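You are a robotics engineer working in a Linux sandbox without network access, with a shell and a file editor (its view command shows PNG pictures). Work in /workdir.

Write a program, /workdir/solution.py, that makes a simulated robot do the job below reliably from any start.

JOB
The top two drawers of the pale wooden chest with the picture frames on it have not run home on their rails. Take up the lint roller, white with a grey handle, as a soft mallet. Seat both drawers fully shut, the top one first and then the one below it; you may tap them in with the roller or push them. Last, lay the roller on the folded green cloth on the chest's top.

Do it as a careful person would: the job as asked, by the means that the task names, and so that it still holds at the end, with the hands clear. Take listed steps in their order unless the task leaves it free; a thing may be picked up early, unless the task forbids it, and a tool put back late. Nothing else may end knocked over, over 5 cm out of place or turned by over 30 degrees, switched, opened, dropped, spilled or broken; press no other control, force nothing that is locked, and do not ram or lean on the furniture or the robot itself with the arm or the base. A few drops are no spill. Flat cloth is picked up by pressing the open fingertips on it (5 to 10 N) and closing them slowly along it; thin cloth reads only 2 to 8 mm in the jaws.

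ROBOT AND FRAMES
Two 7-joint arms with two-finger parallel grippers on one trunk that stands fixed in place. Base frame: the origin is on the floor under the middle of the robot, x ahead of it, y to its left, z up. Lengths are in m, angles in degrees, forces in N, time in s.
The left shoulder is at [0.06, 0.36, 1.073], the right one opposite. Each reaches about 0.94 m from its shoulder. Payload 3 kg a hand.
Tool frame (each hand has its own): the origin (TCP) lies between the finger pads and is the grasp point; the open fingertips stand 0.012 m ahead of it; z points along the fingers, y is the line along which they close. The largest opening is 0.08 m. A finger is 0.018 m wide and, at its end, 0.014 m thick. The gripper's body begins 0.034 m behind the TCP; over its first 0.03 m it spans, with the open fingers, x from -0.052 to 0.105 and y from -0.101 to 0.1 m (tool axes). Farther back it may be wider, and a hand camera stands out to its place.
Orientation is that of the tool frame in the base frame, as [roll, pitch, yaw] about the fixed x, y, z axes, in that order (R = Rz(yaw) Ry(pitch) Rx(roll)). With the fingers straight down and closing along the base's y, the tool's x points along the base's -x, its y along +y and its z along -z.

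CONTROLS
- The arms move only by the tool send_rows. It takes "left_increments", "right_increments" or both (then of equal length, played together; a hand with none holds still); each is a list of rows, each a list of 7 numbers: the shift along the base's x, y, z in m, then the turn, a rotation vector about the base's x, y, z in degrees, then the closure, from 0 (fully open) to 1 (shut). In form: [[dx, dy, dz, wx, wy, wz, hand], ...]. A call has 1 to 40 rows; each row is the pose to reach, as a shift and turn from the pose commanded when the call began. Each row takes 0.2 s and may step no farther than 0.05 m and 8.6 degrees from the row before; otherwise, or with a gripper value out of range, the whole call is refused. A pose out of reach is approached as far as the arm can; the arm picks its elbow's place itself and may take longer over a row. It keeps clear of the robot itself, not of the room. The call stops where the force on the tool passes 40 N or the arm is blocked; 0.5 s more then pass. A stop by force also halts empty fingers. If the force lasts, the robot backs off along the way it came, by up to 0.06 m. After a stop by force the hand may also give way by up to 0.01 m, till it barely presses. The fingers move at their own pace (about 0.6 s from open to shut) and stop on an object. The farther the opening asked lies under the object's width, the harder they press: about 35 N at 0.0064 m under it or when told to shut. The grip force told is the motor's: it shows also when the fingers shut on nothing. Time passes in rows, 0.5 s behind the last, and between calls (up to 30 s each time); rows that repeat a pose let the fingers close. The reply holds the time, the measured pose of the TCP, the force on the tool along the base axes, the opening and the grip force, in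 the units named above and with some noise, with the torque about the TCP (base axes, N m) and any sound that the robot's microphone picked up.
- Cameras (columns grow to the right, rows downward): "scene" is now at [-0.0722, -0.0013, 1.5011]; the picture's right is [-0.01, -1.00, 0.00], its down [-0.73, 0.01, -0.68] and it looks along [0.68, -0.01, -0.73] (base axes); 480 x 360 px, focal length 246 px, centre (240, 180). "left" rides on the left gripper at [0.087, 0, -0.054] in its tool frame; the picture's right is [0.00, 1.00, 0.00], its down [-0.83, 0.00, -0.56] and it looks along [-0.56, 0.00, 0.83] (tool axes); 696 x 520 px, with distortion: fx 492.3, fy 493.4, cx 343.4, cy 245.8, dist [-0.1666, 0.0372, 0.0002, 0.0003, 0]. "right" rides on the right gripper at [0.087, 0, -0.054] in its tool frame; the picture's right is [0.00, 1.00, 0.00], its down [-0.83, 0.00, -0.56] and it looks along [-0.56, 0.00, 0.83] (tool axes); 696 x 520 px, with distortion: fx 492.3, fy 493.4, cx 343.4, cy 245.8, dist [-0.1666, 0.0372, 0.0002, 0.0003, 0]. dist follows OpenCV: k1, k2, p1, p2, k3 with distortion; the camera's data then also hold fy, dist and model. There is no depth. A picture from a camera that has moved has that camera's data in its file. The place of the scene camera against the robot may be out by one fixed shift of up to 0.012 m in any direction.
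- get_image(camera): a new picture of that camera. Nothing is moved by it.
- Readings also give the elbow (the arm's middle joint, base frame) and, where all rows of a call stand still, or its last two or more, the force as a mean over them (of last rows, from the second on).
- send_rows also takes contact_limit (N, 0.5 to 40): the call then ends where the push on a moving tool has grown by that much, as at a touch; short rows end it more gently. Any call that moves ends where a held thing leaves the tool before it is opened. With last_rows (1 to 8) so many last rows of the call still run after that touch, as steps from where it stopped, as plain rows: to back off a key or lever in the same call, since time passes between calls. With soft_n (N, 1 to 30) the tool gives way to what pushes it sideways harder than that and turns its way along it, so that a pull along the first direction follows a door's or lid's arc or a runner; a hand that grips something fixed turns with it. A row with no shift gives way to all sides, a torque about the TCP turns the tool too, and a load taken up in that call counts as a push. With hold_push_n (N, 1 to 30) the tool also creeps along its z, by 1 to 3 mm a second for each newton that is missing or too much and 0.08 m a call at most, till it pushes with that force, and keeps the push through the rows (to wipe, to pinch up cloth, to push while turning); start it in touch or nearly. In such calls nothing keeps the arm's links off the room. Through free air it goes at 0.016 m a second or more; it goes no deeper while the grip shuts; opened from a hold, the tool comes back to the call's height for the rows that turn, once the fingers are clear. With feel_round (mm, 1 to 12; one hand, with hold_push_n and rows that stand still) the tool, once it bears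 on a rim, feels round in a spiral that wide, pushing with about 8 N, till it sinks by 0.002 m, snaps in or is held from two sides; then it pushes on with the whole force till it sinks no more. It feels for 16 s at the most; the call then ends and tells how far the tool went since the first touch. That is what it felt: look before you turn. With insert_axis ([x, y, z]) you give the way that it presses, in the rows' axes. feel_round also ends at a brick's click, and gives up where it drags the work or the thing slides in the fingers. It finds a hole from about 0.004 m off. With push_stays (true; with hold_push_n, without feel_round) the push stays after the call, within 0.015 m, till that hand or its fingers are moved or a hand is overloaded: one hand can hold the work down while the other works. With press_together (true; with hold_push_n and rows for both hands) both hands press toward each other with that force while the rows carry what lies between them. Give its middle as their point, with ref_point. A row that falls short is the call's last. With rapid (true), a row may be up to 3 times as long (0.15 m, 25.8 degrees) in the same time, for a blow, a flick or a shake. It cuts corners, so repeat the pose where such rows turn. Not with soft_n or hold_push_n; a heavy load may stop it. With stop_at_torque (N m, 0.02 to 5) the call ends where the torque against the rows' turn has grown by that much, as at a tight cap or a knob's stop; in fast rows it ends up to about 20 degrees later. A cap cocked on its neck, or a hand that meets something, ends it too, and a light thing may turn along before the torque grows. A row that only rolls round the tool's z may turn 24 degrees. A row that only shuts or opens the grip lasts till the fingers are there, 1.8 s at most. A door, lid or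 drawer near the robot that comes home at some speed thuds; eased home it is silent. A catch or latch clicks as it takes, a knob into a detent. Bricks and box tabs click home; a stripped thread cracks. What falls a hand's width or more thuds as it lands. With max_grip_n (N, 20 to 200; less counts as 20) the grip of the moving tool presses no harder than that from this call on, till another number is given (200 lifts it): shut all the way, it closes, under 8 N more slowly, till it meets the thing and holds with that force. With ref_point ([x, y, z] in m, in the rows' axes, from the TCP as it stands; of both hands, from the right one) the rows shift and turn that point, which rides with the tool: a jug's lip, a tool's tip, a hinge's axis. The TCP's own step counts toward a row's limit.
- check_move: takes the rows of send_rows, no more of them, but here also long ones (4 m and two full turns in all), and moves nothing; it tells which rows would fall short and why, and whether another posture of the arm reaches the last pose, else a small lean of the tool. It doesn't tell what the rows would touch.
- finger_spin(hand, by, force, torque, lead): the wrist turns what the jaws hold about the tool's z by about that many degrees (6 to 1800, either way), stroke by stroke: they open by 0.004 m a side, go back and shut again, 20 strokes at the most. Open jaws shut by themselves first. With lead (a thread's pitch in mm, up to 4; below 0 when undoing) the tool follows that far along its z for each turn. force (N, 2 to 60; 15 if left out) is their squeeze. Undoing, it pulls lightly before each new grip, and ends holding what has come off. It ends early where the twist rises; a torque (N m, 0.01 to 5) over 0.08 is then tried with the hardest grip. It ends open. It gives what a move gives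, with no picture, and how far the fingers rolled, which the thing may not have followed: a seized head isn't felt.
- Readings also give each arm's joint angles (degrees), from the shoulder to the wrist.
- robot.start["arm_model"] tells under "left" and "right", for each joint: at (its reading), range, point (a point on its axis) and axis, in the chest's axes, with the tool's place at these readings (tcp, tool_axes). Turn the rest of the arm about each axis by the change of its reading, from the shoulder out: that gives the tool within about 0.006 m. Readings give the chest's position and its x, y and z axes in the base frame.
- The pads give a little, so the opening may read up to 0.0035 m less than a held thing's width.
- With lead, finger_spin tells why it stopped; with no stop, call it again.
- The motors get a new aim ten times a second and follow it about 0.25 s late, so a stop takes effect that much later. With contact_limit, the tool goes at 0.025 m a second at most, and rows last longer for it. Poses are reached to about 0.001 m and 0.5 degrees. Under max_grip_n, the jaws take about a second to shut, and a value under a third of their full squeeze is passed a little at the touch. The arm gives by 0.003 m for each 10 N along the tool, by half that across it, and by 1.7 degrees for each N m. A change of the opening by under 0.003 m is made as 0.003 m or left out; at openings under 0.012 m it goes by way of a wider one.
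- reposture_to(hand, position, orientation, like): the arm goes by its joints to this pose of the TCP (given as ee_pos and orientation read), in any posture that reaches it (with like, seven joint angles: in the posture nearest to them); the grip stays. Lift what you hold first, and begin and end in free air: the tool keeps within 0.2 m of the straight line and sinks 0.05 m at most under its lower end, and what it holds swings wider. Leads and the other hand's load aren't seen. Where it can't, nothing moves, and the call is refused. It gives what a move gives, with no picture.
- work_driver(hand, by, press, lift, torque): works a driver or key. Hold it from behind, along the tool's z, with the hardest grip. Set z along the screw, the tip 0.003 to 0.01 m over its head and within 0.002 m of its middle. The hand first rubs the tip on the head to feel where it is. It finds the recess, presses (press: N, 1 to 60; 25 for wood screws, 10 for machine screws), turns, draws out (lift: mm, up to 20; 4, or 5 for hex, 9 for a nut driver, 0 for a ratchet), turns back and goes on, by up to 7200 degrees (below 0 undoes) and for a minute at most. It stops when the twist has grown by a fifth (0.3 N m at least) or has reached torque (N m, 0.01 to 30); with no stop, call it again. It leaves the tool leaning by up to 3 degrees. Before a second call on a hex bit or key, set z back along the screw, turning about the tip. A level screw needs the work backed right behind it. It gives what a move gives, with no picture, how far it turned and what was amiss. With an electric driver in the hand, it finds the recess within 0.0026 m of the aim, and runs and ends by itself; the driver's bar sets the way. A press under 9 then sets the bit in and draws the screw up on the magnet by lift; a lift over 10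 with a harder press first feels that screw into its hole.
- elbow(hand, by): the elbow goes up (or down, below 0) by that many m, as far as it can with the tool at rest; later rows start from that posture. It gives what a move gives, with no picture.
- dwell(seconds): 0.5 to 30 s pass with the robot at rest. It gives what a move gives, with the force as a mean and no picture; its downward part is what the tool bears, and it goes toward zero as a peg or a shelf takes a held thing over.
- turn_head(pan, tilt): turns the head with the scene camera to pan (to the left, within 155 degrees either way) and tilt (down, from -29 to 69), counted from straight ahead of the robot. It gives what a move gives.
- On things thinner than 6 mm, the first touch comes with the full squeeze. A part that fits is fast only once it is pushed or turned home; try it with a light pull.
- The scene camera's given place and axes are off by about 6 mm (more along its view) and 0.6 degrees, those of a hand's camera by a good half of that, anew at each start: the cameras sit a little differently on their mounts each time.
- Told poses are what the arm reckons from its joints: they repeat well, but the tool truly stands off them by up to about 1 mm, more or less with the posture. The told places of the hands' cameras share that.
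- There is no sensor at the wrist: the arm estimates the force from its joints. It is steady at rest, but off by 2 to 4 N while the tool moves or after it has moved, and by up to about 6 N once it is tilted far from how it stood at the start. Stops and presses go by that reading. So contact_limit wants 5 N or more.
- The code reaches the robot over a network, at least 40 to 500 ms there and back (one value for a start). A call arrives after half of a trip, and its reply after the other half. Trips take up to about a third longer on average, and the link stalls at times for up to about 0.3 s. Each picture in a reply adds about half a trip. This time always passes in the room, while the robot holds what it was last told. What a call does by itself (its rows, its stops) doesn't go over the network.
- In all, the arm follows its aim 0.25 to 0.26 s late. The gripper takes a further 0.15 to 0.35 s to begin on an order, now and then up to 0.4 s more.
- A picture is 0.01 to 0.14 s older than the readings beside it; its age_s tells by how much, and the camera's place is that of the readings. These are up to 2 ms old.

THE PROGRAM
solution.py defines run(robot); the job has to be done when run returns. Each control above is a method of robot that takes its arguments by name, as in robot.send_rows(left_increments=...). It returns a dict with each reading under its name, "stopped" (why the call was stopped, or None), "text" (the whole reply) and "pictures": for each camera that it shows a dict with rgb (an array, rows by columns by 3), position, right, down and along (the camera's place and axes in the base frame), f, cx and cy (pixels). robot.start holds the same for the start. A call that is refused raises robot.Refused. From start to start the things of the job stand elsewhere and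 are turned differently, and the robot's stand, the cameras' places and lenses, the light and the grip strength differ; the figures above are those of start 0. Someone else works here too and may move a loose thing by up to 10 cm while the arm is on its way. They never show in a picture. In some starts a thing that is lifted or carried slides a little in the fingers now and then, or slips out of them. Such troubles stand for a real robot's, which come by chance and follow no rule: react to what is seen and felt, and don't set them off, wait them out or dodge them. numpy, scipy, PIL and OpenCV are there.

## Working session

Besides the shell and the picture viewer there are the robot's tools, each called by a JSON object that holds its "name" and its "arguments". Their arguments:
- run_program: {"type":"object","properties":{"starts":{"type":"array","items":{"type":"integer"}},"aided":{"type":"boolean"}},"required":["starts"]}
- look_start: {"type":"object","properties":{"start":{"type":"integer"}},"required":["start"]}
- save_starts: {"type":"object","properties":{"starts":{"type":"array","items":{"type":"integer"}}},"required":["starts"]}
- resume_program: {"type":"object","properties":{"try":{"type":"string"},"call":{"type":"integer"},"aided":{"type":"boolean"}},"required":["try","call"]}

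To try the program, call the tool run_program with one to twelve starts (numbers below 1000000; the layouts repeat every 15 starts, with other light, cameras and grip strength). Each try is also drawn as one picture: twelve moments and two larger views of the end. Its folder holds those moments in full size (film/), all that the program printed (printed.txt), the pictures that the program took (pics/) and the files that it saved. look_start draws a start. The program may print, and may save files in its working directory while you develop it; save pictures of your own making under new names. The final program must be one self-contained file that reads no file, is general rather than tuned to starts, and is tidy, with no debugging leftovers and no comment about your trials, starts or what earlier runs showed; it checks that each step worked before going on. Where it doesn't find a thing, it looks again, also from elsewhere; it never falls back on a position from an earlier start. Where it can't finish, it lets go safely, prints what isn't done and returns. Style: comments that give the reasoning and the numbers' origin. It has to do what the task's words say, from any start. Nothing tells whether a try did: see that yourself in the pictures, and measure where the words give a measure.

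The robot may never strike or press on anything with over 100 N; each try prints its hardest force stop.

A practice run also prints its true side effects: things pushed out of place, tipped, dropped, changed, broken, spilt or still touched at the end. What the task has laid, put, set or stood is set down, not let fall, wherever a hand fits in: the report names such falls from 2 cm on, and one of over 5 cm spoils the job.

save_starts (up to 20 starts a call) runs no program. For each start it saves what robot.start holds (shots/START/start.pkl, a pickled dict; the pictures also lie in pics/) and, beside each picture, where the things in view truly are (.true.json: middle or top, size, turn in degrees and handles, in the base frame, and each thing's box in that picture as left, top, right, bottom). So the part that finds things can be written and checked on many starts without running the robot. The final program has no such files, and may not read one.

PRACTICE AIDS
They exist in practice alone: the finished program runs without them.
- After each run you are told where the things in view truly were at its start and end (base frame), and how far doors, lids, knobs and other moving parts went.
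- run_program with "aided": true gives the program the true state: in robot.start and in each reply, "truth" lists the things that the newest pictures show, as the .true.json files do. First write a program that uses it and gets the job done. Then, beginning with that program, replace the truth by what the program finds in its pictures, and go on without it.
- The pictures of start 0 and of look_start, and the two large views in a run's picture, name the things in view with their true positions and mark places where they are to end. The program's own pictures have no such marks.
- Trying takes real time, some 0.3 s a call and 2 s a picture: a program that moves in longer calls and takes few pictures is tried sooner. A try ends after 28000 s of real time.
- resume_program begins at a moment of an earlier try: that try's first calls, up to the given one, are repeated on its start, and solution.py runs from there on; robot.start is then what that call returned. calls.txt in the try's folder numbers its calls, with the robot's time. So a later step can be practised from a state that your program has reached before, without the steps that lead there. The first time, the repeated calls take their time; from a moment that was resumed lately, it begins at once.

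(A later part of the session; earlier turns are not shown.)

{"name": "run_program", "arguments": {"starts": [121,122,123,125,126,127,128,129,130,132,133,134]}}

```text
start 121: the program ran to its end; ended at 97 s after 50 calls; force stops 0; side effects: none; picture: runs/022_start121/film.png
truly, at the start (base frame, m): lint roller middle [0.658, -0.008, 1.046], turned 45.0 degrees; top chest drawer middle [0.833, 0.089, 0.944], slid to 0.05 (shut 0.0, open 0.36); fourth chest drawer middle [0.829, 0.093, 0.784], slid to 0.05 (shut 0.0, open 0.36); folded cleaning cloth middle [0.745, -0.138, 1.03], turned -30.0 degrees
truly, at the end (base frame, m): lint roller middle [0.727, -0.141, 1.066], turned 14.0 degrees; top chest drawer middle [0.868, 0.054, 0.944], slid to -0.0 (shut 0.0, open 0.36); fourth chest drawer middle [0.864, 0.058, 0.784], slid to -0.0 (shut 0.0, open 0.36); folded cleaning cloth middle [0.745, -0.138, 1.03], turned -30.0 degrees; photo frame middle [0.861, 0.061, 1.109], turned -93.0 degrees
truly, parts that move: top chest drawer slides from 0 (shut) to 360 (open) mm: 50 at the start, -0 to 50 on the way, -0 at the end; fourth chest drawer slides from 0 (shut) to 360 (open) mm: 50 at the start, -0 to 50 on the way, -0 at the end; third chest drawer slides from 0 (shut) to 360 (open) mm: 0 at the start, 0 to 0 on the way, 0 at the end
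Both drawers are shut and the roller lies on the cloth.

start 122: the program ran to its end; ended at 121 s after 50 calls; force stops 0; side effects: none; picture: runs/022_start122/film.png
truly, at the start (base frame, m): lint roller middle [0.622, -0.196, 1.046], turned 153.0 degrees; top chest drawer middle [0.762, 0.018, 0.944], slid to 0.05 (shut 0.0, open 0.36); fourth chest drawer middle [0.758, 0.023, 0.784], slid to 0.05 (shut 0.0, open 0.36); folded cleaning cloth middle [0.837, -0.337, 1.03], turned 64.0 degrees; photo frame middle [0.838, -0.058, 1.109], turned -93.0 degrees; colouring pencil middle [0.675, 0.009, 0.931], turned -136.0 degrees; colouring pencil middle [0.688, 0.028, 0.931], turned -135.0 degrees; colouring pencil middle [0.732, 0.082, 0.931], turned -136.0 degrees
truly, at the end (base frame, m): lint roller middle [0.791, -0.344, 1.066], turned 0.0 degrees; top chest drawer middle [0.798, -0.017, 0.944], slid to -0.0 (shut 0.0, open 0.36); fourth chest drawer middle [0.793, -0.013, 0.784], slid to -0.0 (shut 0.0, open 0.36); folded cleaning cloth middle [0.837, -0.337, 1.03], turned 64.0 degrees; window handle middle [0.71, -0.54, 1.5], turned to 0.0 degrees (shut 0.0, open 90.0); photo frame middle [0.838, -0.058, 1.109], turned -93.0 degrees
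truly, parts that move: top chest drawer slides from 0 (shut) to 360 (open) mm: 50 at the start, -0 to 50 on the way, -0 at the end; fourth chest drawer slides from 0 (shut) to 360 (open) mm: 50 at the start, -0 to 50 on the way, -0 at the end; window handle turns from 0 (shut) to 90 (open) degrees: 0 at the start, 0 to 0 on the way, 0 at the end; third chest drawer slides from 0 (shut) to 360 (open) mm: 0 at the start, 0 to 0 on the way, 0 at the end
Both drawers are shut and the roller lies on the cloth.

start 123: the program ran to its end; ended at 93 s after 50 calls; force stops 0; side effects: none; picture: runs/022_start123/film.png
truly, at the start (base frame, m): lint roller middle [0.576, 0.004, 1.046], turned 45.0 degrees; top chest drawer middle [0.762, 0.089, 0.944], slid to 0.05 (shut 0.0, open 0.36); fourth chest drawer middle [0.758, 0.093, 0.784], slid to 0.05 (shut 0.0, open 0.36); folded cleaning cloth middle [0.785, -0.205, 1.03], turned -24.0 degrees; photo frame middle [0.778, 0.073, 1.109], turned -93.0 degrees; photo frame middle [0.912, 0.263, 1.109], turned -83.0 degrees; colouring pencil middle [0.675, 0.08, 0.931], turned -136.0 degrees
truly, at the end (base frame, m): lint roller middle [0.76, -0.205, 1.066], turned 14.0 degrees; top chest drawer middle [0.798, 0.054, 0.944], slid to -0.0 (shut 0.0, open 0.36); fourth chest drawer middle [0.793, 0.058, 0.784], slid to -0.0 (shut 0.0, open 0.36); folded cleaning cloth middle [0.785, -0.205, 1.03], turned -24.0 degrees; window handle middle [0.71, -0.47, 1.5], turned to 0.0 degrees (shut 0.0, open 90.0); photo frame middle [0.778, 0.073, 1.109], turned -93.0 degrees
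truly, parts that move: top chest drawer slides from 0 (shut) to 360 (open) mm: 50 at the start, -0 to 50 on the way, -0 at the end; fourth chest drawer slides from 0 (shut) to 360 (open) mm: 50 at the start, -0 to 50 on the way, -0 at the end; window handle turns from 0 (shut) to 90 (open) degrees: 0 at the start, 0 to 0 on the way, 0 at the end; third chest drawer slides from 0 (shut) to 360 (open) mm: 0 at the start, 0 to 0 on the way, 0 at the end
Both drawers are shut and the roller lies on the cloth.

start 125: the program ran to its end; ended at 99 s after 50 calls; force stops 0; side effects: none; picture: runs/022_start125/film.png
truly, at the start (base frame, m): lint roller middle [0.571, 0.008, 1.046], turned 45.0 degrees; top chest drawer middle [0.762, 0.089, 0.944], slid to 0.05 (shut 0.0, open 0.36); fourth chest drawer middle [0.758, 0.093, 0.784], slid to 0.05 (shut 0.0, open 0.36); folded cleaning cloth middle [0.81, -0.211, 1.03], turned -138.0 degrees; photo frame middle [0.774, 0.077, 1.109], turned -93.0 degrees; colouring pencil middle [0.688, 0.098, 0.931], turned -135.0 degrees; colouring pencil middle [0.732, 0.152, 0.931], turned -136.0 degrees; colouring pencil middle [0.675, 0.08, 0.931], turned -136.0 degrees; photo frame middle [0.908, 0.267, 1.109], turned -83.0 degrees; colouring pencil middle [0.709, 0.111, 0.931], turned -135.0 degrees; colouring pencil middle [0.753, 0.165, 0.931], turned -134.0 degrees; colouring pencil middle [0.728, 0.121, 0.931], turned -134.0 degrees; colouring pencil middle [0.779, 0.171, 0.931], turned -134.0 degrees; colouring pencil middle [0.803, 0.208, 0.931], turned -134.0 degrees; colouring pencil middle [0.801, 0.182, 0.931], turned -134.0 degrees; colouring pencil middle [0.817, 0.224, 0.931], turned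 -136.0 degrees
truly, at the end (base frame, m): lint roller middle [0.788, -0.218, 1.066], turned -1.0 degrees; top chest drawer middle [0.798, 0.054, 0.944], slid to -0.0 (shut 0.0, open 0.36); fourth chest drawer middle [0.793, 0.058, 0.784], slid to -0.0 (shut 0.0, open 0.36); folded cleaning cloth middle [0.81, -0.211, 1.03], turned -138.0 degrees; window handle middle [0.71, -0.47, 1.5], turned to 0.0 degrees (shut 0.0, open 90.0); photo frame middle [0.774, 0.077, 1.109], turned -93.0 degrees
truly, parts that move: top chest drawer slides from 0 (shut) to 360 (open) mm: 50 at the start, -0 to 50 on the way, -0 at the end; fourth chest drawer slides from 0 (shut) to 360 (open) mm: 50 at the start, -0 to 50 on the way, -0 at the end; window handle turns from 0 (shut) to 90 (open) degrees: 0 at the start, 0 to 0 on the way, 0 at the end; third chest drawer slides from 0 (shut) to 360 (open) mm: 0 at the start, 0 to 0 on the way, 0 at the end
Both drawers are shut and the roller lies on the cloth.

start 126: the program ran to its end; ended at 203 s after 97 calls; force stops 0; side effects: none; picture: runs/022_start126/film.png
truly, at the start (base frame, m): lint roller middle [0.667, -0.051, 1.046], turned -100.0 degrees; top chest drawer middle [0.833, 0.089, 0.944], slid to 0.05 (shut 0.0, open 0.36); fourth chest drawer middle [0.829, 0.094, 0.784], slid to 0.05 (shut 0.0, open 0.36); folded cleaning cloth middle [0.871, -0.232, 1.03], turned -147.0 degrees; colouring pencil middle [0.759, 0.099, 0.931], turned -135.0 degrees; photo frame middle [0.907, 0.016, 1.109], turned -93.0 degrees
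truly, at the end (base frame, m): lint roller middle [0.855, -0.234, 1.066], turned 0.0 degrees; top chest drawer middle [0.868, 0.054, 0.944], slid to -0.0 (shut 0.0, open 0.36); fourth chest drawer middle [0.864, 0.058, 0.784], slid to -0.0 (shut 0.0, open 0.36); folded cleaning cloth middle [0.871, -0.232, 1.03], turned -147.0 degrees; photo frame middle [0.907, 0.016, 1.109], turned -93.0 degrees
truly, parts that move: top chest drawer slides from 0 (shut) to 360 (open) mm: 50 at the start, -0 to 50 on the way, -0 at the end; fourth chest drawer slides from 0 (shut) to 360 (open) mm: 50 at the start, -0 to 50 on the way, -0 at the end; third chest drawer slides from 0 (shut) to 360 (open) mm: 0 at the start, 0 to 0 on the way, 0 at the end
Setback: stopped in row 5 (right hand): the held thing left the tool; the commanded pose is now the measured one.
Setback: stopped in row 10 (right hand): the held thing left the tool; the commanded pose is now the measured one.
Both drawers are shut and the roller lies on the cloth.

start 127: the program ran to its end; ended at 135 s after 67 calls; force stops 0; side effects: none; picture: runs/022_start127/film.png
truly, at the start (base frame, m): lint roller middle [0.705, -0.073, 1.046], turned -149.0 degrees; top chest drawer middle [0.833, 0.089, 0.944], slid to 0.05 (shut 0.0, open 0.36); fourth chest drawer middle [0.829, 0.093, 0.784], slid to 0.05 (shut 0.0, open 0.36); folded cleaning cloth middle [0.882, -0.178, 1.03], turned -8.0 degrees; photo frame middle [0.844, 0.077, 1.109], turned -93.0 degrees; colouring pencil middle [0.746, 0.08, 0.931], turned -136.0 degrees
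truly, at the end (base frame, m): lint roller middle [0.873, -0.178, 1.066], turned -1.0 degrees; top chest drawer middle [0.868, 0.054, 0.944], slid to -0.0 (shut 0.0, open 0.36); fourth chest drawer middle [0.864, 0.058, 0.784], slid to -0.0 (shut 0.0, open 0.36); folded cleaning cloth middle [0.882, -0.178, 1.03], turned -8.0 degrees; photo frame middle [0.844, 0.077, 1.109], turned -93.0 degrees
truly, parts that move: top chest drawer slides from 0 (shut) to 360 (open) mm: 50 at the start, -0 to 50 on the way, -0 at the end; fourth chest drawer slides from 0 (shut) to 360 (open) mm: 50 at the start, -0 to 50 on the way, -0 at the end; window handle turns from 0 (shut) to 90 (open) degrees: 0 at the start, 0 to 0 on the way, 0 at the end; third chest drawer slides from 0 (shut) to 360 (open) mm: 0 at the start, 0 to 0 on the way, 0 at the end
Both drawers are shut and the roller lies on the cloth.

start 128: the program ran to its end; ended at 165 s after 80 calls; force stops 0; side effects: none; picture: runs/022_start128/film.png
truly, at the start (base frame, m): lint roller middle [0.66, -0.112, 1.046], turned -143.0 degrees; top chest drawer middle [0.833, 0.019, 0.944], slid to 0.05 (shut 0.0, open 0.36); fourth chest drawer middle [0.829, 0.023, 0.784], slid to 0.05 (shut 0.0, open 0.36); folded cleaning cloth middle [0.8, -0.255, 1.03], turned 123.0 degrees
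truly, at the end (base frame, m): lint roller middle [0.779, -0.251, 1.066], turned -16.0 degrees; top chest drawer middle [0.868, -0.017, 0.944], slid to -0.0 (shut 0.0, open 0.36); fourth chest drawer middle [0.864, -0.012, 0.784], slid to -0.0 (shut 0.0, open 0.36); folded cleaning cloth middle [0.8, -0.255, 1.03], turned 123.0 degrees; photo frame middle [0.919, -0.068, 1.109], turned -93.0 degrees
truly, parts that move: top chest drawer slides from 0 (shut) to 360 (open) mm: 50 at the start, -0 to 50 on the way, -0 at the end; fourth chest drawer slides from 0 (shut) to 360 (open) mm: 50 at the start, -0 to 50 on the way, -0 at the end; window handle turns from 0 (shut) to 90 (open) degrees: 0 at the start, 0 to 0 on the way, 0 at the end; third chest drawer slides from 0 (shut) to 360 (open) mm: 0 at the start, 0 to 0 on the way, 0 at the end
Both drawers are shut and the roller lies on the cloth.

start 129: the program ran to its end; ended at 117 s after 60 calls; force stops 0; side effects: none; picture: runs/022_start129/film.png
truly, at the start (base frame, m): lint roller middle [0.583, -0.053, 1.046], turned 45.0 degrees; top chest drawer middle [0.762, 0.089, 0.944], slid to 0.05 (shut 0.0, open 0.36); fourth chest drawer middle [0.758, 0.093, 0.784], slid to 0.05 (shut 0.0, open 0.36); folded cleaning cloth middle [0.735, -0.205, 1.03], turned -138.0 degrees; photo frame middle [0.786, 0.016, 1.109], turned -93.0 degrees; window handle middle [0.71, -0.47, 1.5], turned to 0.0 degrees (shut 0.0, open 90.0); pinned note middle [0.696, -0.288, 0.867], its own corners [[0.643, -0.271, 0.86], [0.717, -0.325, 0.823], [0.739, -0.324, 0.891], [0.67, -0.255, 0.912]], 39% lying open; photo frame middle [0.992, -0.047, 1.141], turned -97.0 degrees; photo frame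 middle [0.92, 0.206, 1.109], turned -83.0 degrees
truly, at the end (base frame, m): lint roller middle [0.747, -0.23, 1.066], turned 90.0 degrees; top chest drawer middle [0.798, 0.054, 0.944], slid to -0.0 (shut 0.0, open 0.36); fourth chest drawer middle [0.793, 0.058, 0.784], slid to -0.0 (shut 0.0, open 0.36); folded cleaning cloth middle [0.735, -0.205, 1.03], turned -138.0 degrees; window handle middle [0.71, -0.47, 1.5], turned to 0.0 degrees (shut 0.0, open 90.0); photo frame middle [0.786, 0.016, 1.109], turned -93.0 degrees
truly, parts that move: top chest drawer slides from 0 (shut) to 360 (open) mm: 50 at the start, -0 to 50 on the way, -0 at the end; fourth chest drawer slides from 0 (shut) to 360 (open) mm: 50 at the start, -0 to 50 on the way, -0 at the end; window handle turns from 0 (shut) to 90 (open) degrees: 0 at the start, 0 to 0 on the way, 0 at the end; third chest drawer slides from 0 (shut) to 360 (open) mm: 0 at the start, 0 to 0 on the way, 0 at the end
Setback: the roller is not where it was seen.
Both drawers are shut and the roller lies on the cloth.

start 130: the program ran to its end; ended at 112 s after 61 calls; force stops 0; side effects: none; picture: runs/022_start130/film.png
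truly, at the start (base frame, m): lint roller middle [0.652, -0.072, 1.046], turned 45.0 degrees; top chest drawer middle [0.833, 0.018, 0.944], slid to 0.05 (shut 0.0, open 0.36); fourth chest drawer middle [0.829, 0.023, 0.784], slid to 0.05 (shut 0.0, open 0.36); folded cleaning cloth middle [0.765, -0.231, 1.03], turned -29.0 degrees; photo frame middle [0.854, -0.003, 1.109], turned -93.0 degrees
truly, at the end (base frame, m): lint roller middle [0.755, -0.235, 1.066], turned 15.0 degrees; top chest drawer middle [0.868, -0.017, 0.944], slid to -0.0 (shut 0.0, open 0.36); fourth chest drawer middle [0.864, -0.013, 0.784], slid to -0.0 (shut 0.0, open 0.36); folded cleaning cloth middle [0.764, -0.23, 1.03], turned -29.0 degrees; photo frame middle [0.854, -0.003, 1.109], turned -93.0 degrees
truly, parts that move: top chest drawer slides from 0 (shut) to 360 (open) mm: 50 at the start, -0 to 50 on the way, -0 at the end; fourth chest drawer slides from 0 (shut) to 360 (open) mm: 50 at the start, -0 to 50 on the way, -0 at the end; window handle turns from 0 (shut) to 90 (open) degrees: 0 at the start, 0 to 0 on the way, 0 at the end; third chest drawer slides from 0 (shut) to 360 (open) mm: 0 at the start, 0 to 0 on the way, 0 at the end
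Setback: the roller is not where it was seen.
Both drawers are shut and the roller lies on the cloth.

start 132: the program ran to its end; ended at 104 s after 50 calls; force stops 0; side effects: none; picture: runs/022_start132/film.png
truly, at the start (base frame, m): lint roller middle [0.629, -0.088, 1.046], turned 146.0 degrees; top chest drawer middle [0.762, 0.018, 0.944], slid to 0.05 (shut 0.0, open 0.36); fourth chest drawer middle [0.758, 0.023, 0.784], slid to 0.05 (shut 0.0, open 0.36); folded cleaning cloth middle [0.819, -0.337, 1.03], turned 57.0 degrees; colouring pencil middle [0.732, 0.082, 0.931], turned -136.0 degrees; colouring pencil middle [0.688, 0.028, 0.931], turned -135.0 degrees; colouring pencil middle [0.709, 0.04, 0.931], turned -135.0 degrees; colouring pencil middle [0.675, 0.009, 0.931], turned -136.0 degrees; colouring pencil middle [0.753, 0.094, 0.931], turned -134.0 degrees; colouring pencil middle [0.728, 0.05, 0.931], turned -134.0 degrees; colouring pencil middle [0.779, 0.1, 0.931], turned -134.0 degrees; photo frame middle [0.849, -0.069, 1.109], turned -93.0 degrees; colouring pencil middle [0.803, 0.137, 0.931], turned -134.0 degrees; colouring pencil middle [0.801, 0.111, 0.931], turned -134.0 degrees; colouring pencil middle [0.817, 0.153, 0.931], turned -136.0 degrees; colouring pencil middle [0.828, 0.172, 0.931], turned -136.0 degrees
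truly, at the end (base frame, m): lint roller middle [0.795, -0.333, 1.066], turned 0.0 degrees; top chest drawer middle [0.798, -0.017, 0.944], slid to -0.0 (shut 0.0, open 0.36); fourth chest drawer middle [0.793, -0.013, 0.784], slid to -0.0 (shut 0.0, open 0.36); folded cleaning cloth middle [0.819, -0.337, 1.03], turned 57.0 degrees; photo frame middle [0.849, -0.069, 1.109], turned -93.0 degrees
truly, parts that move: top chest drawer slides from 0 (shut) to 360 (open) mm: 50 at the start, -0 to 50 on the way, -0 at the end; fourth chest drawer slides from 0 (shut) to 360 (open) mm: 50 at the start, -0 to 50 on the way, -0 at the end; third chest drawer slides from 0 (shut) to 360 (open) mm: 0 at the start, 0 to 0 on the way, 0 at the end
Both drawers are shut and the roller lies on the cloth.

start 133: the program ran to its end; ended at 104 s after 50 calls; force stops 0; side effects: none; picture: runs/022_start133/film.png
truly, at the start (base frame, m): lint roller middle [0.42, -0.564, 1.046], turned 95.0 degrees; top chest drawer middle [0.652, -0.526, 0.944], slid to 0.05 (shut 0.0, open 0.36); fourth chest drawer middle [0.652, -0.52, 0.784], slid to 0.05 (shut 0.0, open 0.36); folded cleaning cloth middle [0.448, -0.822, 1.03], turned 43.0 degrees; photo frame middle [0.62, -0.594, 1.109], turned -138.0 degrees; colouring pencil middle [0.584, -0.471, 0.931], turned 179.0 degrees; colouring pencil middle [0.606, -0.467, 0.931], turned -180.0 degrees
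truly, at the end (base frame, m): lint roller middle [0.424, -0.809, 1.066], turned -32.0 degrees; top chest drawer middle [0.652, -0.576, 0.944], slid to -0.0 (shut 0.0, open 0.36); fourth chest drawer middle [0.652, -0.57, 0.784], slid to -0.0 (shut 0.0, open 0.36); folded cleaning cloth middle [0.448, -0.822, 1.03], turned 43.0 degrees; photo frame middle [0.62, -0.594, 1.109], turned -138.0 degrees
truly, parts that move: top chest drawer slides from 0 (shut) to 360 (open) mm: 50 at the start, -0 to 50 on the way, -0 at the end; fourth chest drawer slides from 0 (shut) to 360 (open) mm: 50 at the start, -0 to 50 on the way, -0 at the end; third chest drawer slides from 0 (shut) to 360 (open) mm: 0 at the start, 0 to 0 on the way, 0 at the end
Both drawers are shut and the roller lies on the cloth.

start 134: the program ran to its end; ended at 120 s after 50 calls; force stops 0; side effects: none; picture: runs/022_start134/film.png
truly, at the start (base frame, m): lint roller middle [0.63, -0.1, 1.046], turned -167.0 degrees; top chest drawer middle [0.798, 0.054, 0.944], slid to 0.05 (shut 0.0, open 0.36); fourth chest drawer middle [0.793, 0.058, 0.784], slid to 0.05 (shut 0.0, open 0.36); folded cleaning cloth middle [0.849, -0.298, 1.03], turned -91.0 degrees; colouring pencil middle [0.723, 0.063, 0.931], turned -135.0 degrees; colouring pencil middle [0.711, 0.044, 0.931], turned -136.0 degrees; colouring pencil middle [0.745, 0.075, 0.931], turned -135.0 degrees; colouring pencil middle [0.768, 0.117, 0.931], turned -136.0 degrees
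truly, at the end (base frame, m): lint roller middle [0.82, -0.304, 1.066], turned 14.0 degrees; top chest drawer middle [0.833, 0.018, 0.944], slid to -0.0 (shut 0.0, open 0.36); fourth chest drawer middle [0.829, 0.023, 0.784], slid to -0.0 (shut 0.0, open 0.36); folded cleaning cloth middle [0.849, -0.298, 1.03], turned -91.0 degrees; photo frame middle [0.88, -0.029, 1.109], turned -93.0 degrees
truly, parts that move: top chest drawer slides from 0 (shut) to 360 (open) mm: 50 at the start, -0 to 50 on the way, -0 at the end; fourth chest drawer slides from 0 (shut) to 360 (open) mm: 50 at the start, -0 to 50 on the way, -0 at the end; third chest drawer slides from 0 (shut) to 360 (open) mm: 0 at the start, 0 to 0 on the way, 0 at the end
Both drawers are shut and the roller lies on the cloth.
```

```bash
cd /workdir; python3 tmp/summ.py 022
```

```text
121 rot1 q95 r0.68 G(0,0,0) r0.70 r0.47 w234 D2/0.50 w236 P30s23/24 w250 D4/0.48 t0 w253 P30s23/24 w255 D4/0.48 s0 S6s-0 r0.75 t0 s0
122 rot1 q97 r0.76 G(0,0,0) r0.68 r0.68 w255 D2/0.44 w255 P30s28/23 w276 D2/0.44 t0 w276 P30s28/23 w279 D1/0.44 s-1 S6s-2 r0.66 t0 s-1
123 rot1 q102 r0.78 G(0,0,0) r0.69 r0.44 w230 D2/0.49 w231 P30s27/24 w240 D4/0.46 t-1 w240 P30s26/23 w246 D6/0.46 s-4 S6s+2 r0.72 t-1 s-4
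125 rot1 q102 r0.68 G(0,0,0) r0.73 r0.38 w270 D1/0.44 w270 P30s23/24 w321 D5/0.44 t0 w317 P30s26/24 w325 D4/0.45 s0 S6s-2 r0.69 t0 s1
126 rot1 q99 r0.75 G(180,0,0) r0.74 r0.36 S6s-23 r0.70 G(0,0,0) r0.67 r0.41 !stopped_in_row_5_(right_hand r0.71 G(0,0,8) r0.66 r0.41 !stopped_in_row_10_(right_han r0.72 G(0,0,0) r0.75 r0.47 w267 D1/0.47 w268 P30s18/23 w268 D1/0.48 t0 w267 P30s19/22 w269 D4/0.49 s0 S6s-1 r0.69 t0 s0
127 rot1 q93 r0.66 G(180,0,0) r0.68 r0.42 S6s-21 r0.63 G(0,0,0) r0.54 r0.34 w269 D3/0.45 w270 P30s30/23 w280 D3/0.44 t1 w282 P30s31/23 w285 D3/0.44 s-1 S6s-7 r0.64 t0 s-2
128 rot1 q92 r0.72 G(180,0,0) r0.79 r0.54 S6s-30 r0.72 G(0,0,0) r0.59 r0.59 w262 D2/0.46 w265 P30s27/23 w276 D2/0.46 t1 w277 P30s27/23 w280 D2/0.45 s0 S6s-2 r0.78 t1 s0
129 rot1 q100 r0.73 G(0,0,0) r0.68 !the_roller_is_not_where_it_w r0.72 G(0,0,0) r0.72 r0.35 w277 D-2/0.41 w276 P30s25/23 w292 D-0/0.41 t0 w291 P30s25/23 w294 D1/0.41 s-1 S6s-2 r0.69 t0 s-1
130 rot1 q100 r0.76 G(0,0,0) r0.02 !the_roller_is_not_where_it_w r0.67 G(0,0,0) r0.62 r0.39 w195 D3/0.50 w194 P30s16/18 w199 D10/0.48 t0 w197 P30s14/18 w201 D10/0.49 s1 S6s+13 S20-+7 r0.59 t0 s1
132 rot1 q93 r0.73 G(0,0,0) r0.64 r0.47 w264 D-2/0.42 w263 P30s19/23 w265 D-1/0.43 t-1 w264 P30s19/23 w265 D-2/0.43 s-1 S6s+0 r0.64 t0 s-1
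133 rot1 q119 r0.80 G(0,0,0) r0.77 r0.57 w283 D13/0.45 w287 P30s19/24 w301 D14/0.45 t-2 w301 P30s19/24 w306 D15/0.44 s-2 S6s+2 r0.66 t-1 s-2
134 rot1 q93 r0.76 G(0,0,0) r0.59 r0.53 w268 D1/0.39 w270 P30s28/23 w276 D1/0.40 t0 w275 P30s31/24 w282 D2/0.38 s-1 S6s-1 r0.63 t0 s-1
```

```bash
cd /workdir; grep -n "q7 11[0-9]" runs/022_start133/log.txt | cut -c1-170; grep -B3 -A1 "left the tool;" runs/022_start126/log.txt | grep -v "^!!\|pic\|--" | cut -c1-175; grep "fit_roller" runs/022_start126/log.txt | cut -c1-70; grep -h "q7 1[01][0-9]" runs/010_start13/log.txt | cut -c1-150
```

```text
43:     r t52.2 n13  p [0.531, -0.1965, 0.9854] e [-1, -1, 0] F [-2.6, -0.3, 0.0] gap 0.0244 q7 118.6 rot 0 elb [0.14, -0.33, 1.39] 
47:     r t59.0 n34 30.0 p [0.5323, -0.2723, 0.9857] e [0, 36, 1] F [-0.1, -3.2, -0.8] gap 0.0237 q7 110.7 rot 0 elb [0.12, -0.34, 1.39] stopped in row 19 (right hand): t
48:     r t60.1 n2  p [0.5316, -0.2135, 0.9846] e [0, 1, 0] F [0.7, -2.6, -0.9] gap 0.0237 q7 116.6 rot 0 elb [0.13, -0.33, 1.39] 
58:     r t68.0 n13  p [0.5318, -0.1978, 0.8446] e [0, 0, 0] F [-0.4, -2.2, -0.4] gap 0.0237 q7 118.5 rot 0 elb [0.2, -0.26, 1.35] 
62:     r t74.9 n34 30.0 p [0.5321, -0.2727, 0.8464] e [0, 35, 1] F [0.3, 1.1, -1.6] gap 0.0237 q7 113.1 rot 0 elb [0.2, -0.29, 1.36] stopped in row 19 (right hand): the 
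63:     r t75.9 n2  p [0.5312, -0.2146, 0.8438] e [-1, 0, -1] F [-2.4, -2.4, 0.2] gap 0.0237 q7 118.4 rot 0 elb [0.2, -0.27, 1.35] 
   fit_roller -> [P([0.613, -0.085, 1.046],-27), 0.4147] 0.2s
     r t75.1 n6  p [0.5943, -0.0761, 1.0458] e [0, 0, 0] F [0.6, 0.2, 0.7] gap 0.0234 q7 58.3 rot 0 elb [0.2, -0.31, 1.37] 
     r t76.7 n9  p [0.5936, -0.0763, 1.0893] e [0, 0, -46] F [1.1, -0.8, -1.0] gap 0.0 q7 57.5 rot 0 elb [0.18, -0.32, 1.37] stopped in row 5 (right hand): the held thing left
> survey
   fit_roller -> [P([0.613, -0.086, 1.046],-28), 0.4108] 0.2s
     r t103.3 n6  p [0.594, -0.0778, 1.0447] e [1, 0, 0] F [0.8, 0.1, 0.1] gap 0.023 q7 53.9 rot 0 elb [0.18, -0.32, 1.38] 
     r t106.4 n10  p [0.5925, -0.0777, 1.1355] e [0, -1, 0] F [1.7, 0.0, -2.1] gap 0.0 q7 53.6 rot 0 elb [0.16, -0.32, 1.38] stopped in row 10 (right hand): the held thing lef
> survey
   fit_roller -> [P([0.669, -0.052, 1.046],-100), 0.7508] 0.1s
   fit_roller -> [P([0.669, -0.048, 1.046],-100), 0.7383] 0.1s
   fit_roller -> [P([0.673, -0.043, 1.046],-100), 0.3611] 0.2s
   fit_roller -> [P([0.612, -0.083, 1.046],-26), 0.7017] 0.1s
   fit_roller -> [P([0.615, -0.086, 1.046],-27), 0.6705] 0.1s
   fit_roller -> [P([0.613, -0.085, 1.046],-27), 0.4147] 0.2s
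   fit_roller -> [P([0.612, -0.085, 1.046],-27), 0.7112] 0.1s
   fit_roller -> [P([0.613, -0.088, 1.046],-28), 0.6627] 0.1s
   fit_roller -> [P([0.613, -0.086, 1.046],-28), 0.4108] 0.2s
   fit_roller -> [P([0.609, 0.028, 1.046],-19), 0.7203] 0.1s
   fit_roller -> [P([0.612, 0.025, 1.046],-18), 0.7468] 0.1s
   fit_roller -> [P([0.611, 0.025, 1.046],-18), 0.4661] 0.1s
   fit_roller -> [P([0.854, -0.236, 1.066],-0), 0.6946] 0.1s
```

View /workdir/runs/022_start126/film.png

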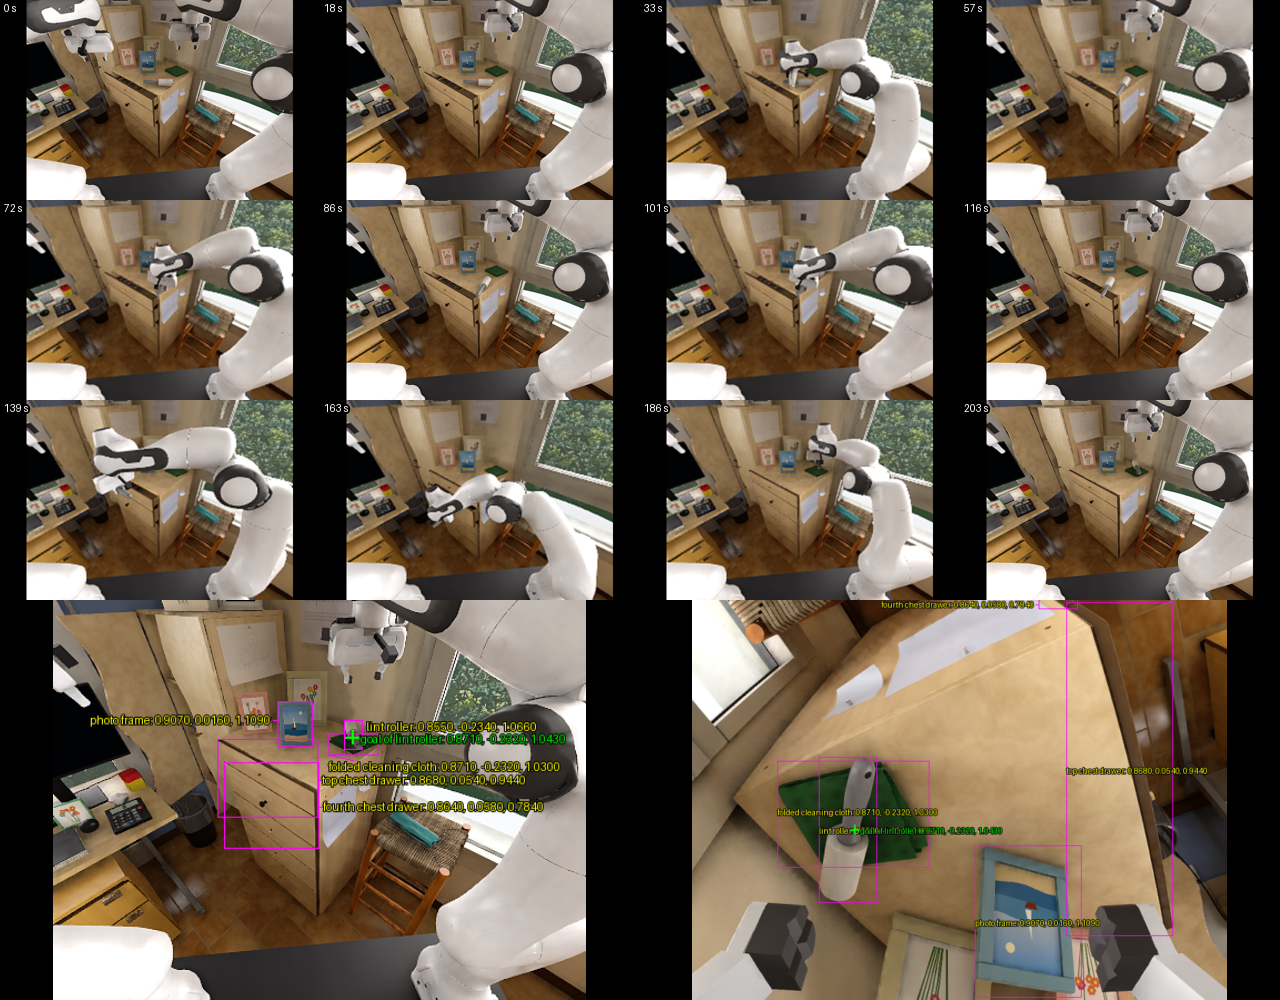

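```bash
cd /workdir; ls; cat build.sh; wc -l src/*.py; cat src/p0.py
```

```text
build.sh
pics
runs
shots
solution.py
src
start0
tmp
#!/bin/sh
cd /workdir
if [ "$1" = dev ]; then cat src/p0.py src/p1.py src/p2.py src/dev.py > solution.py; else cat src/p0.py src/p1.py src/p2.py > solution.py; fi
python3 -c "import solution" && wc -l solution.py; rm -rf __pycache__
    45 src/dev.py
   121 src/p0.py
    91 src/p0_old.py
   361 src/p1.py
   186 src/p1_old.py
   573 src/p2.py
   429 src/p2_v1.py
   522 src/p2_v2.py
   156 src/proto2.py
  2484 total
"""Shut the chest's top two drawers with the lint roller, then lay it on the green cloth.

The arm nearer to the cloth takes the roller by the waist of its handle and pushes each
drawer home with the end of the roller's head. The other arm only holds its camera where
it sees the drawer fronts. Everything is found anew in the pictures by fitting models of
the things; only their sizes and colours are known beforehand.

Units are m, degrees and N. The chest's frame has its origin on the floor under the middle
of the top's front edge, x along that edge, y out of the front and z up. The roller's frame
has its origin in the roller's middle and x toward its head.
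"""
from functools import cache, cached_property
from itertools import product
from typing import NamedTuple

import cv2
import numpy as np
from scipy.ndimage import gaussian_filter, map_coordinates
from scipy.optimize import minimize
from scipy.spatial.transform import Rotation
from scipy.special import softmax

UP = np.array([0.0, 0.0, 1.0])

# Sizes of the things, measured in hand camera pictures projected onto their faces.
TOP, BOARD = 1.02, 0.0165               # height of the chest's top, thickness of its boards
HALF_WIDTH, DEPTH = 0.30, 0.49          # of the top; the wall stands right behind it
FACE = 0.017                            # a shut drawer's face stands this far before the top
DRAWERS = {"top": (0.900, 1.012), "second": (0.707, 0.893)}   # a front's lower and upper edge
LOWER_GAPS = (0.506, 0.307)             # heights of the gaps between the other drawers
CLOTH_SIDE, CLOTH_TOP = 0.155, TOP + 0.021
FRAME_LEAN = 15.0                       # the picture frames lean back by this much
# Each frame's width, height along its front, depth with its prop, and width of its border.
FRAMES = {"blue": (0.135, 0.178, 0.089, 0.019), "pink": (0.135, 0.178, 0.089, 0.019),
          "beige": (0.19, 0.243, 0.098, 0.028)}
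HALF_LENGTH, HEAD_RADIUS = 0.1085, 0.0255   # the roller
HEAD = np.array([0.059, 0.0, 0.0])      # the middle of its head
WAIST = -0.023                          # the handle's thinnest place: a grip there stays put
HANDLE_HEIGHT = 0.022                   # the handle is oval, and wider than high
# The roller's half width along its x: the handle from its tip on, then the head.
PROFILE = [(-HALF_LENGTH, 0.002), (-0.105, 0.008), (-0.1, 0.0115), (-0.09, 0.014),
           (-0.075, 0.015), (-0.06, 0.0147), (-0.04, 0.012), (WAIST, 0.0112), (-0.01, 0.0125),
           (0.0, 0.0143), (0.009, 0.015),
           *((x, HEAD_RADIUS) for x in np.linspace(0.009, HALF_LENGTH, 8))]


# --------------------------------------------------------------------------- geometry

def turn(yaw):
    return Rotation.from_euler("z", yaw, degrees=True)


def tilt(roll, pitch):
    """A roll about x, then x raised by pitch."""
    return Rotation.from_euler("xy", [roll, -pitch], degrees=True)


def heading(v):
    return np.degrees(np.arctan2(v[1], v[0]))


def wrap(angle):
    return (angle + 180.0) % 360.0 - 180.0


def unit(v):
    return v / np.linalg.norm(v)


def block(x, y, z, step):
    """Points that fill a box, at most step apart; each axis is a range or a single value."""
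    axes = [np.linspace(np.min(a), np.max(a), int(np.ceil(np.ptp(a) / step)) + 1) for a in (x, y, z)]
    return np.stack(np.meshgrid(*axes), axis=-1).reshape(-1, 3)


class Pose(NamedTuple):
    p: np.ndarray
    R: Rotation

    @property
    def yaw(self):
        return heading(self.R.apply([1.0, 0.0, 0.0]))

    def at(self, points):
        return self.R.apply(points) + self.p

    def moved(self, shift):
        return Pose(self.p + shift, self.R)

    def inverse(self):
        return Pose(-self.R.inv().apply(self.p), self.R.inv())


class Spot(NamedTuple):
    """Where a level thing stands: its frame's origin on the floor and its turn."""
    x: float
    y: float
    yaw: float

    def pose(self, height=0.0):
        return Pose(np.array([self.x, self.y, height]), turn(self.yaw))

    def at(self, points):
        return self.pose().at(points)

    def local(self, points):
        return self.pose().inverse().at(points)

    def shifted(self, x, y, yaw):
        return Spot(*self.at([x, y, 0.0])[:2], self.yaw + yaw)


def climb(score, start, steps):
    """The local best of score near start, and its value; steps are the first strides."""
    start, steps = np.array(start, float), np.array(steps, float)
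    simplex = np.vstack([np.zeros(len(start)), np.eye(len(start))])
    best = minimize(lambda k: -score(start + k * steps), simplex[0], method="Nelder-Mead",
                    options={"initial_simplex": simplex, "xatol": 0.03, "fatol": np.inf})
    return start + best.x * steps, -best.fun
```

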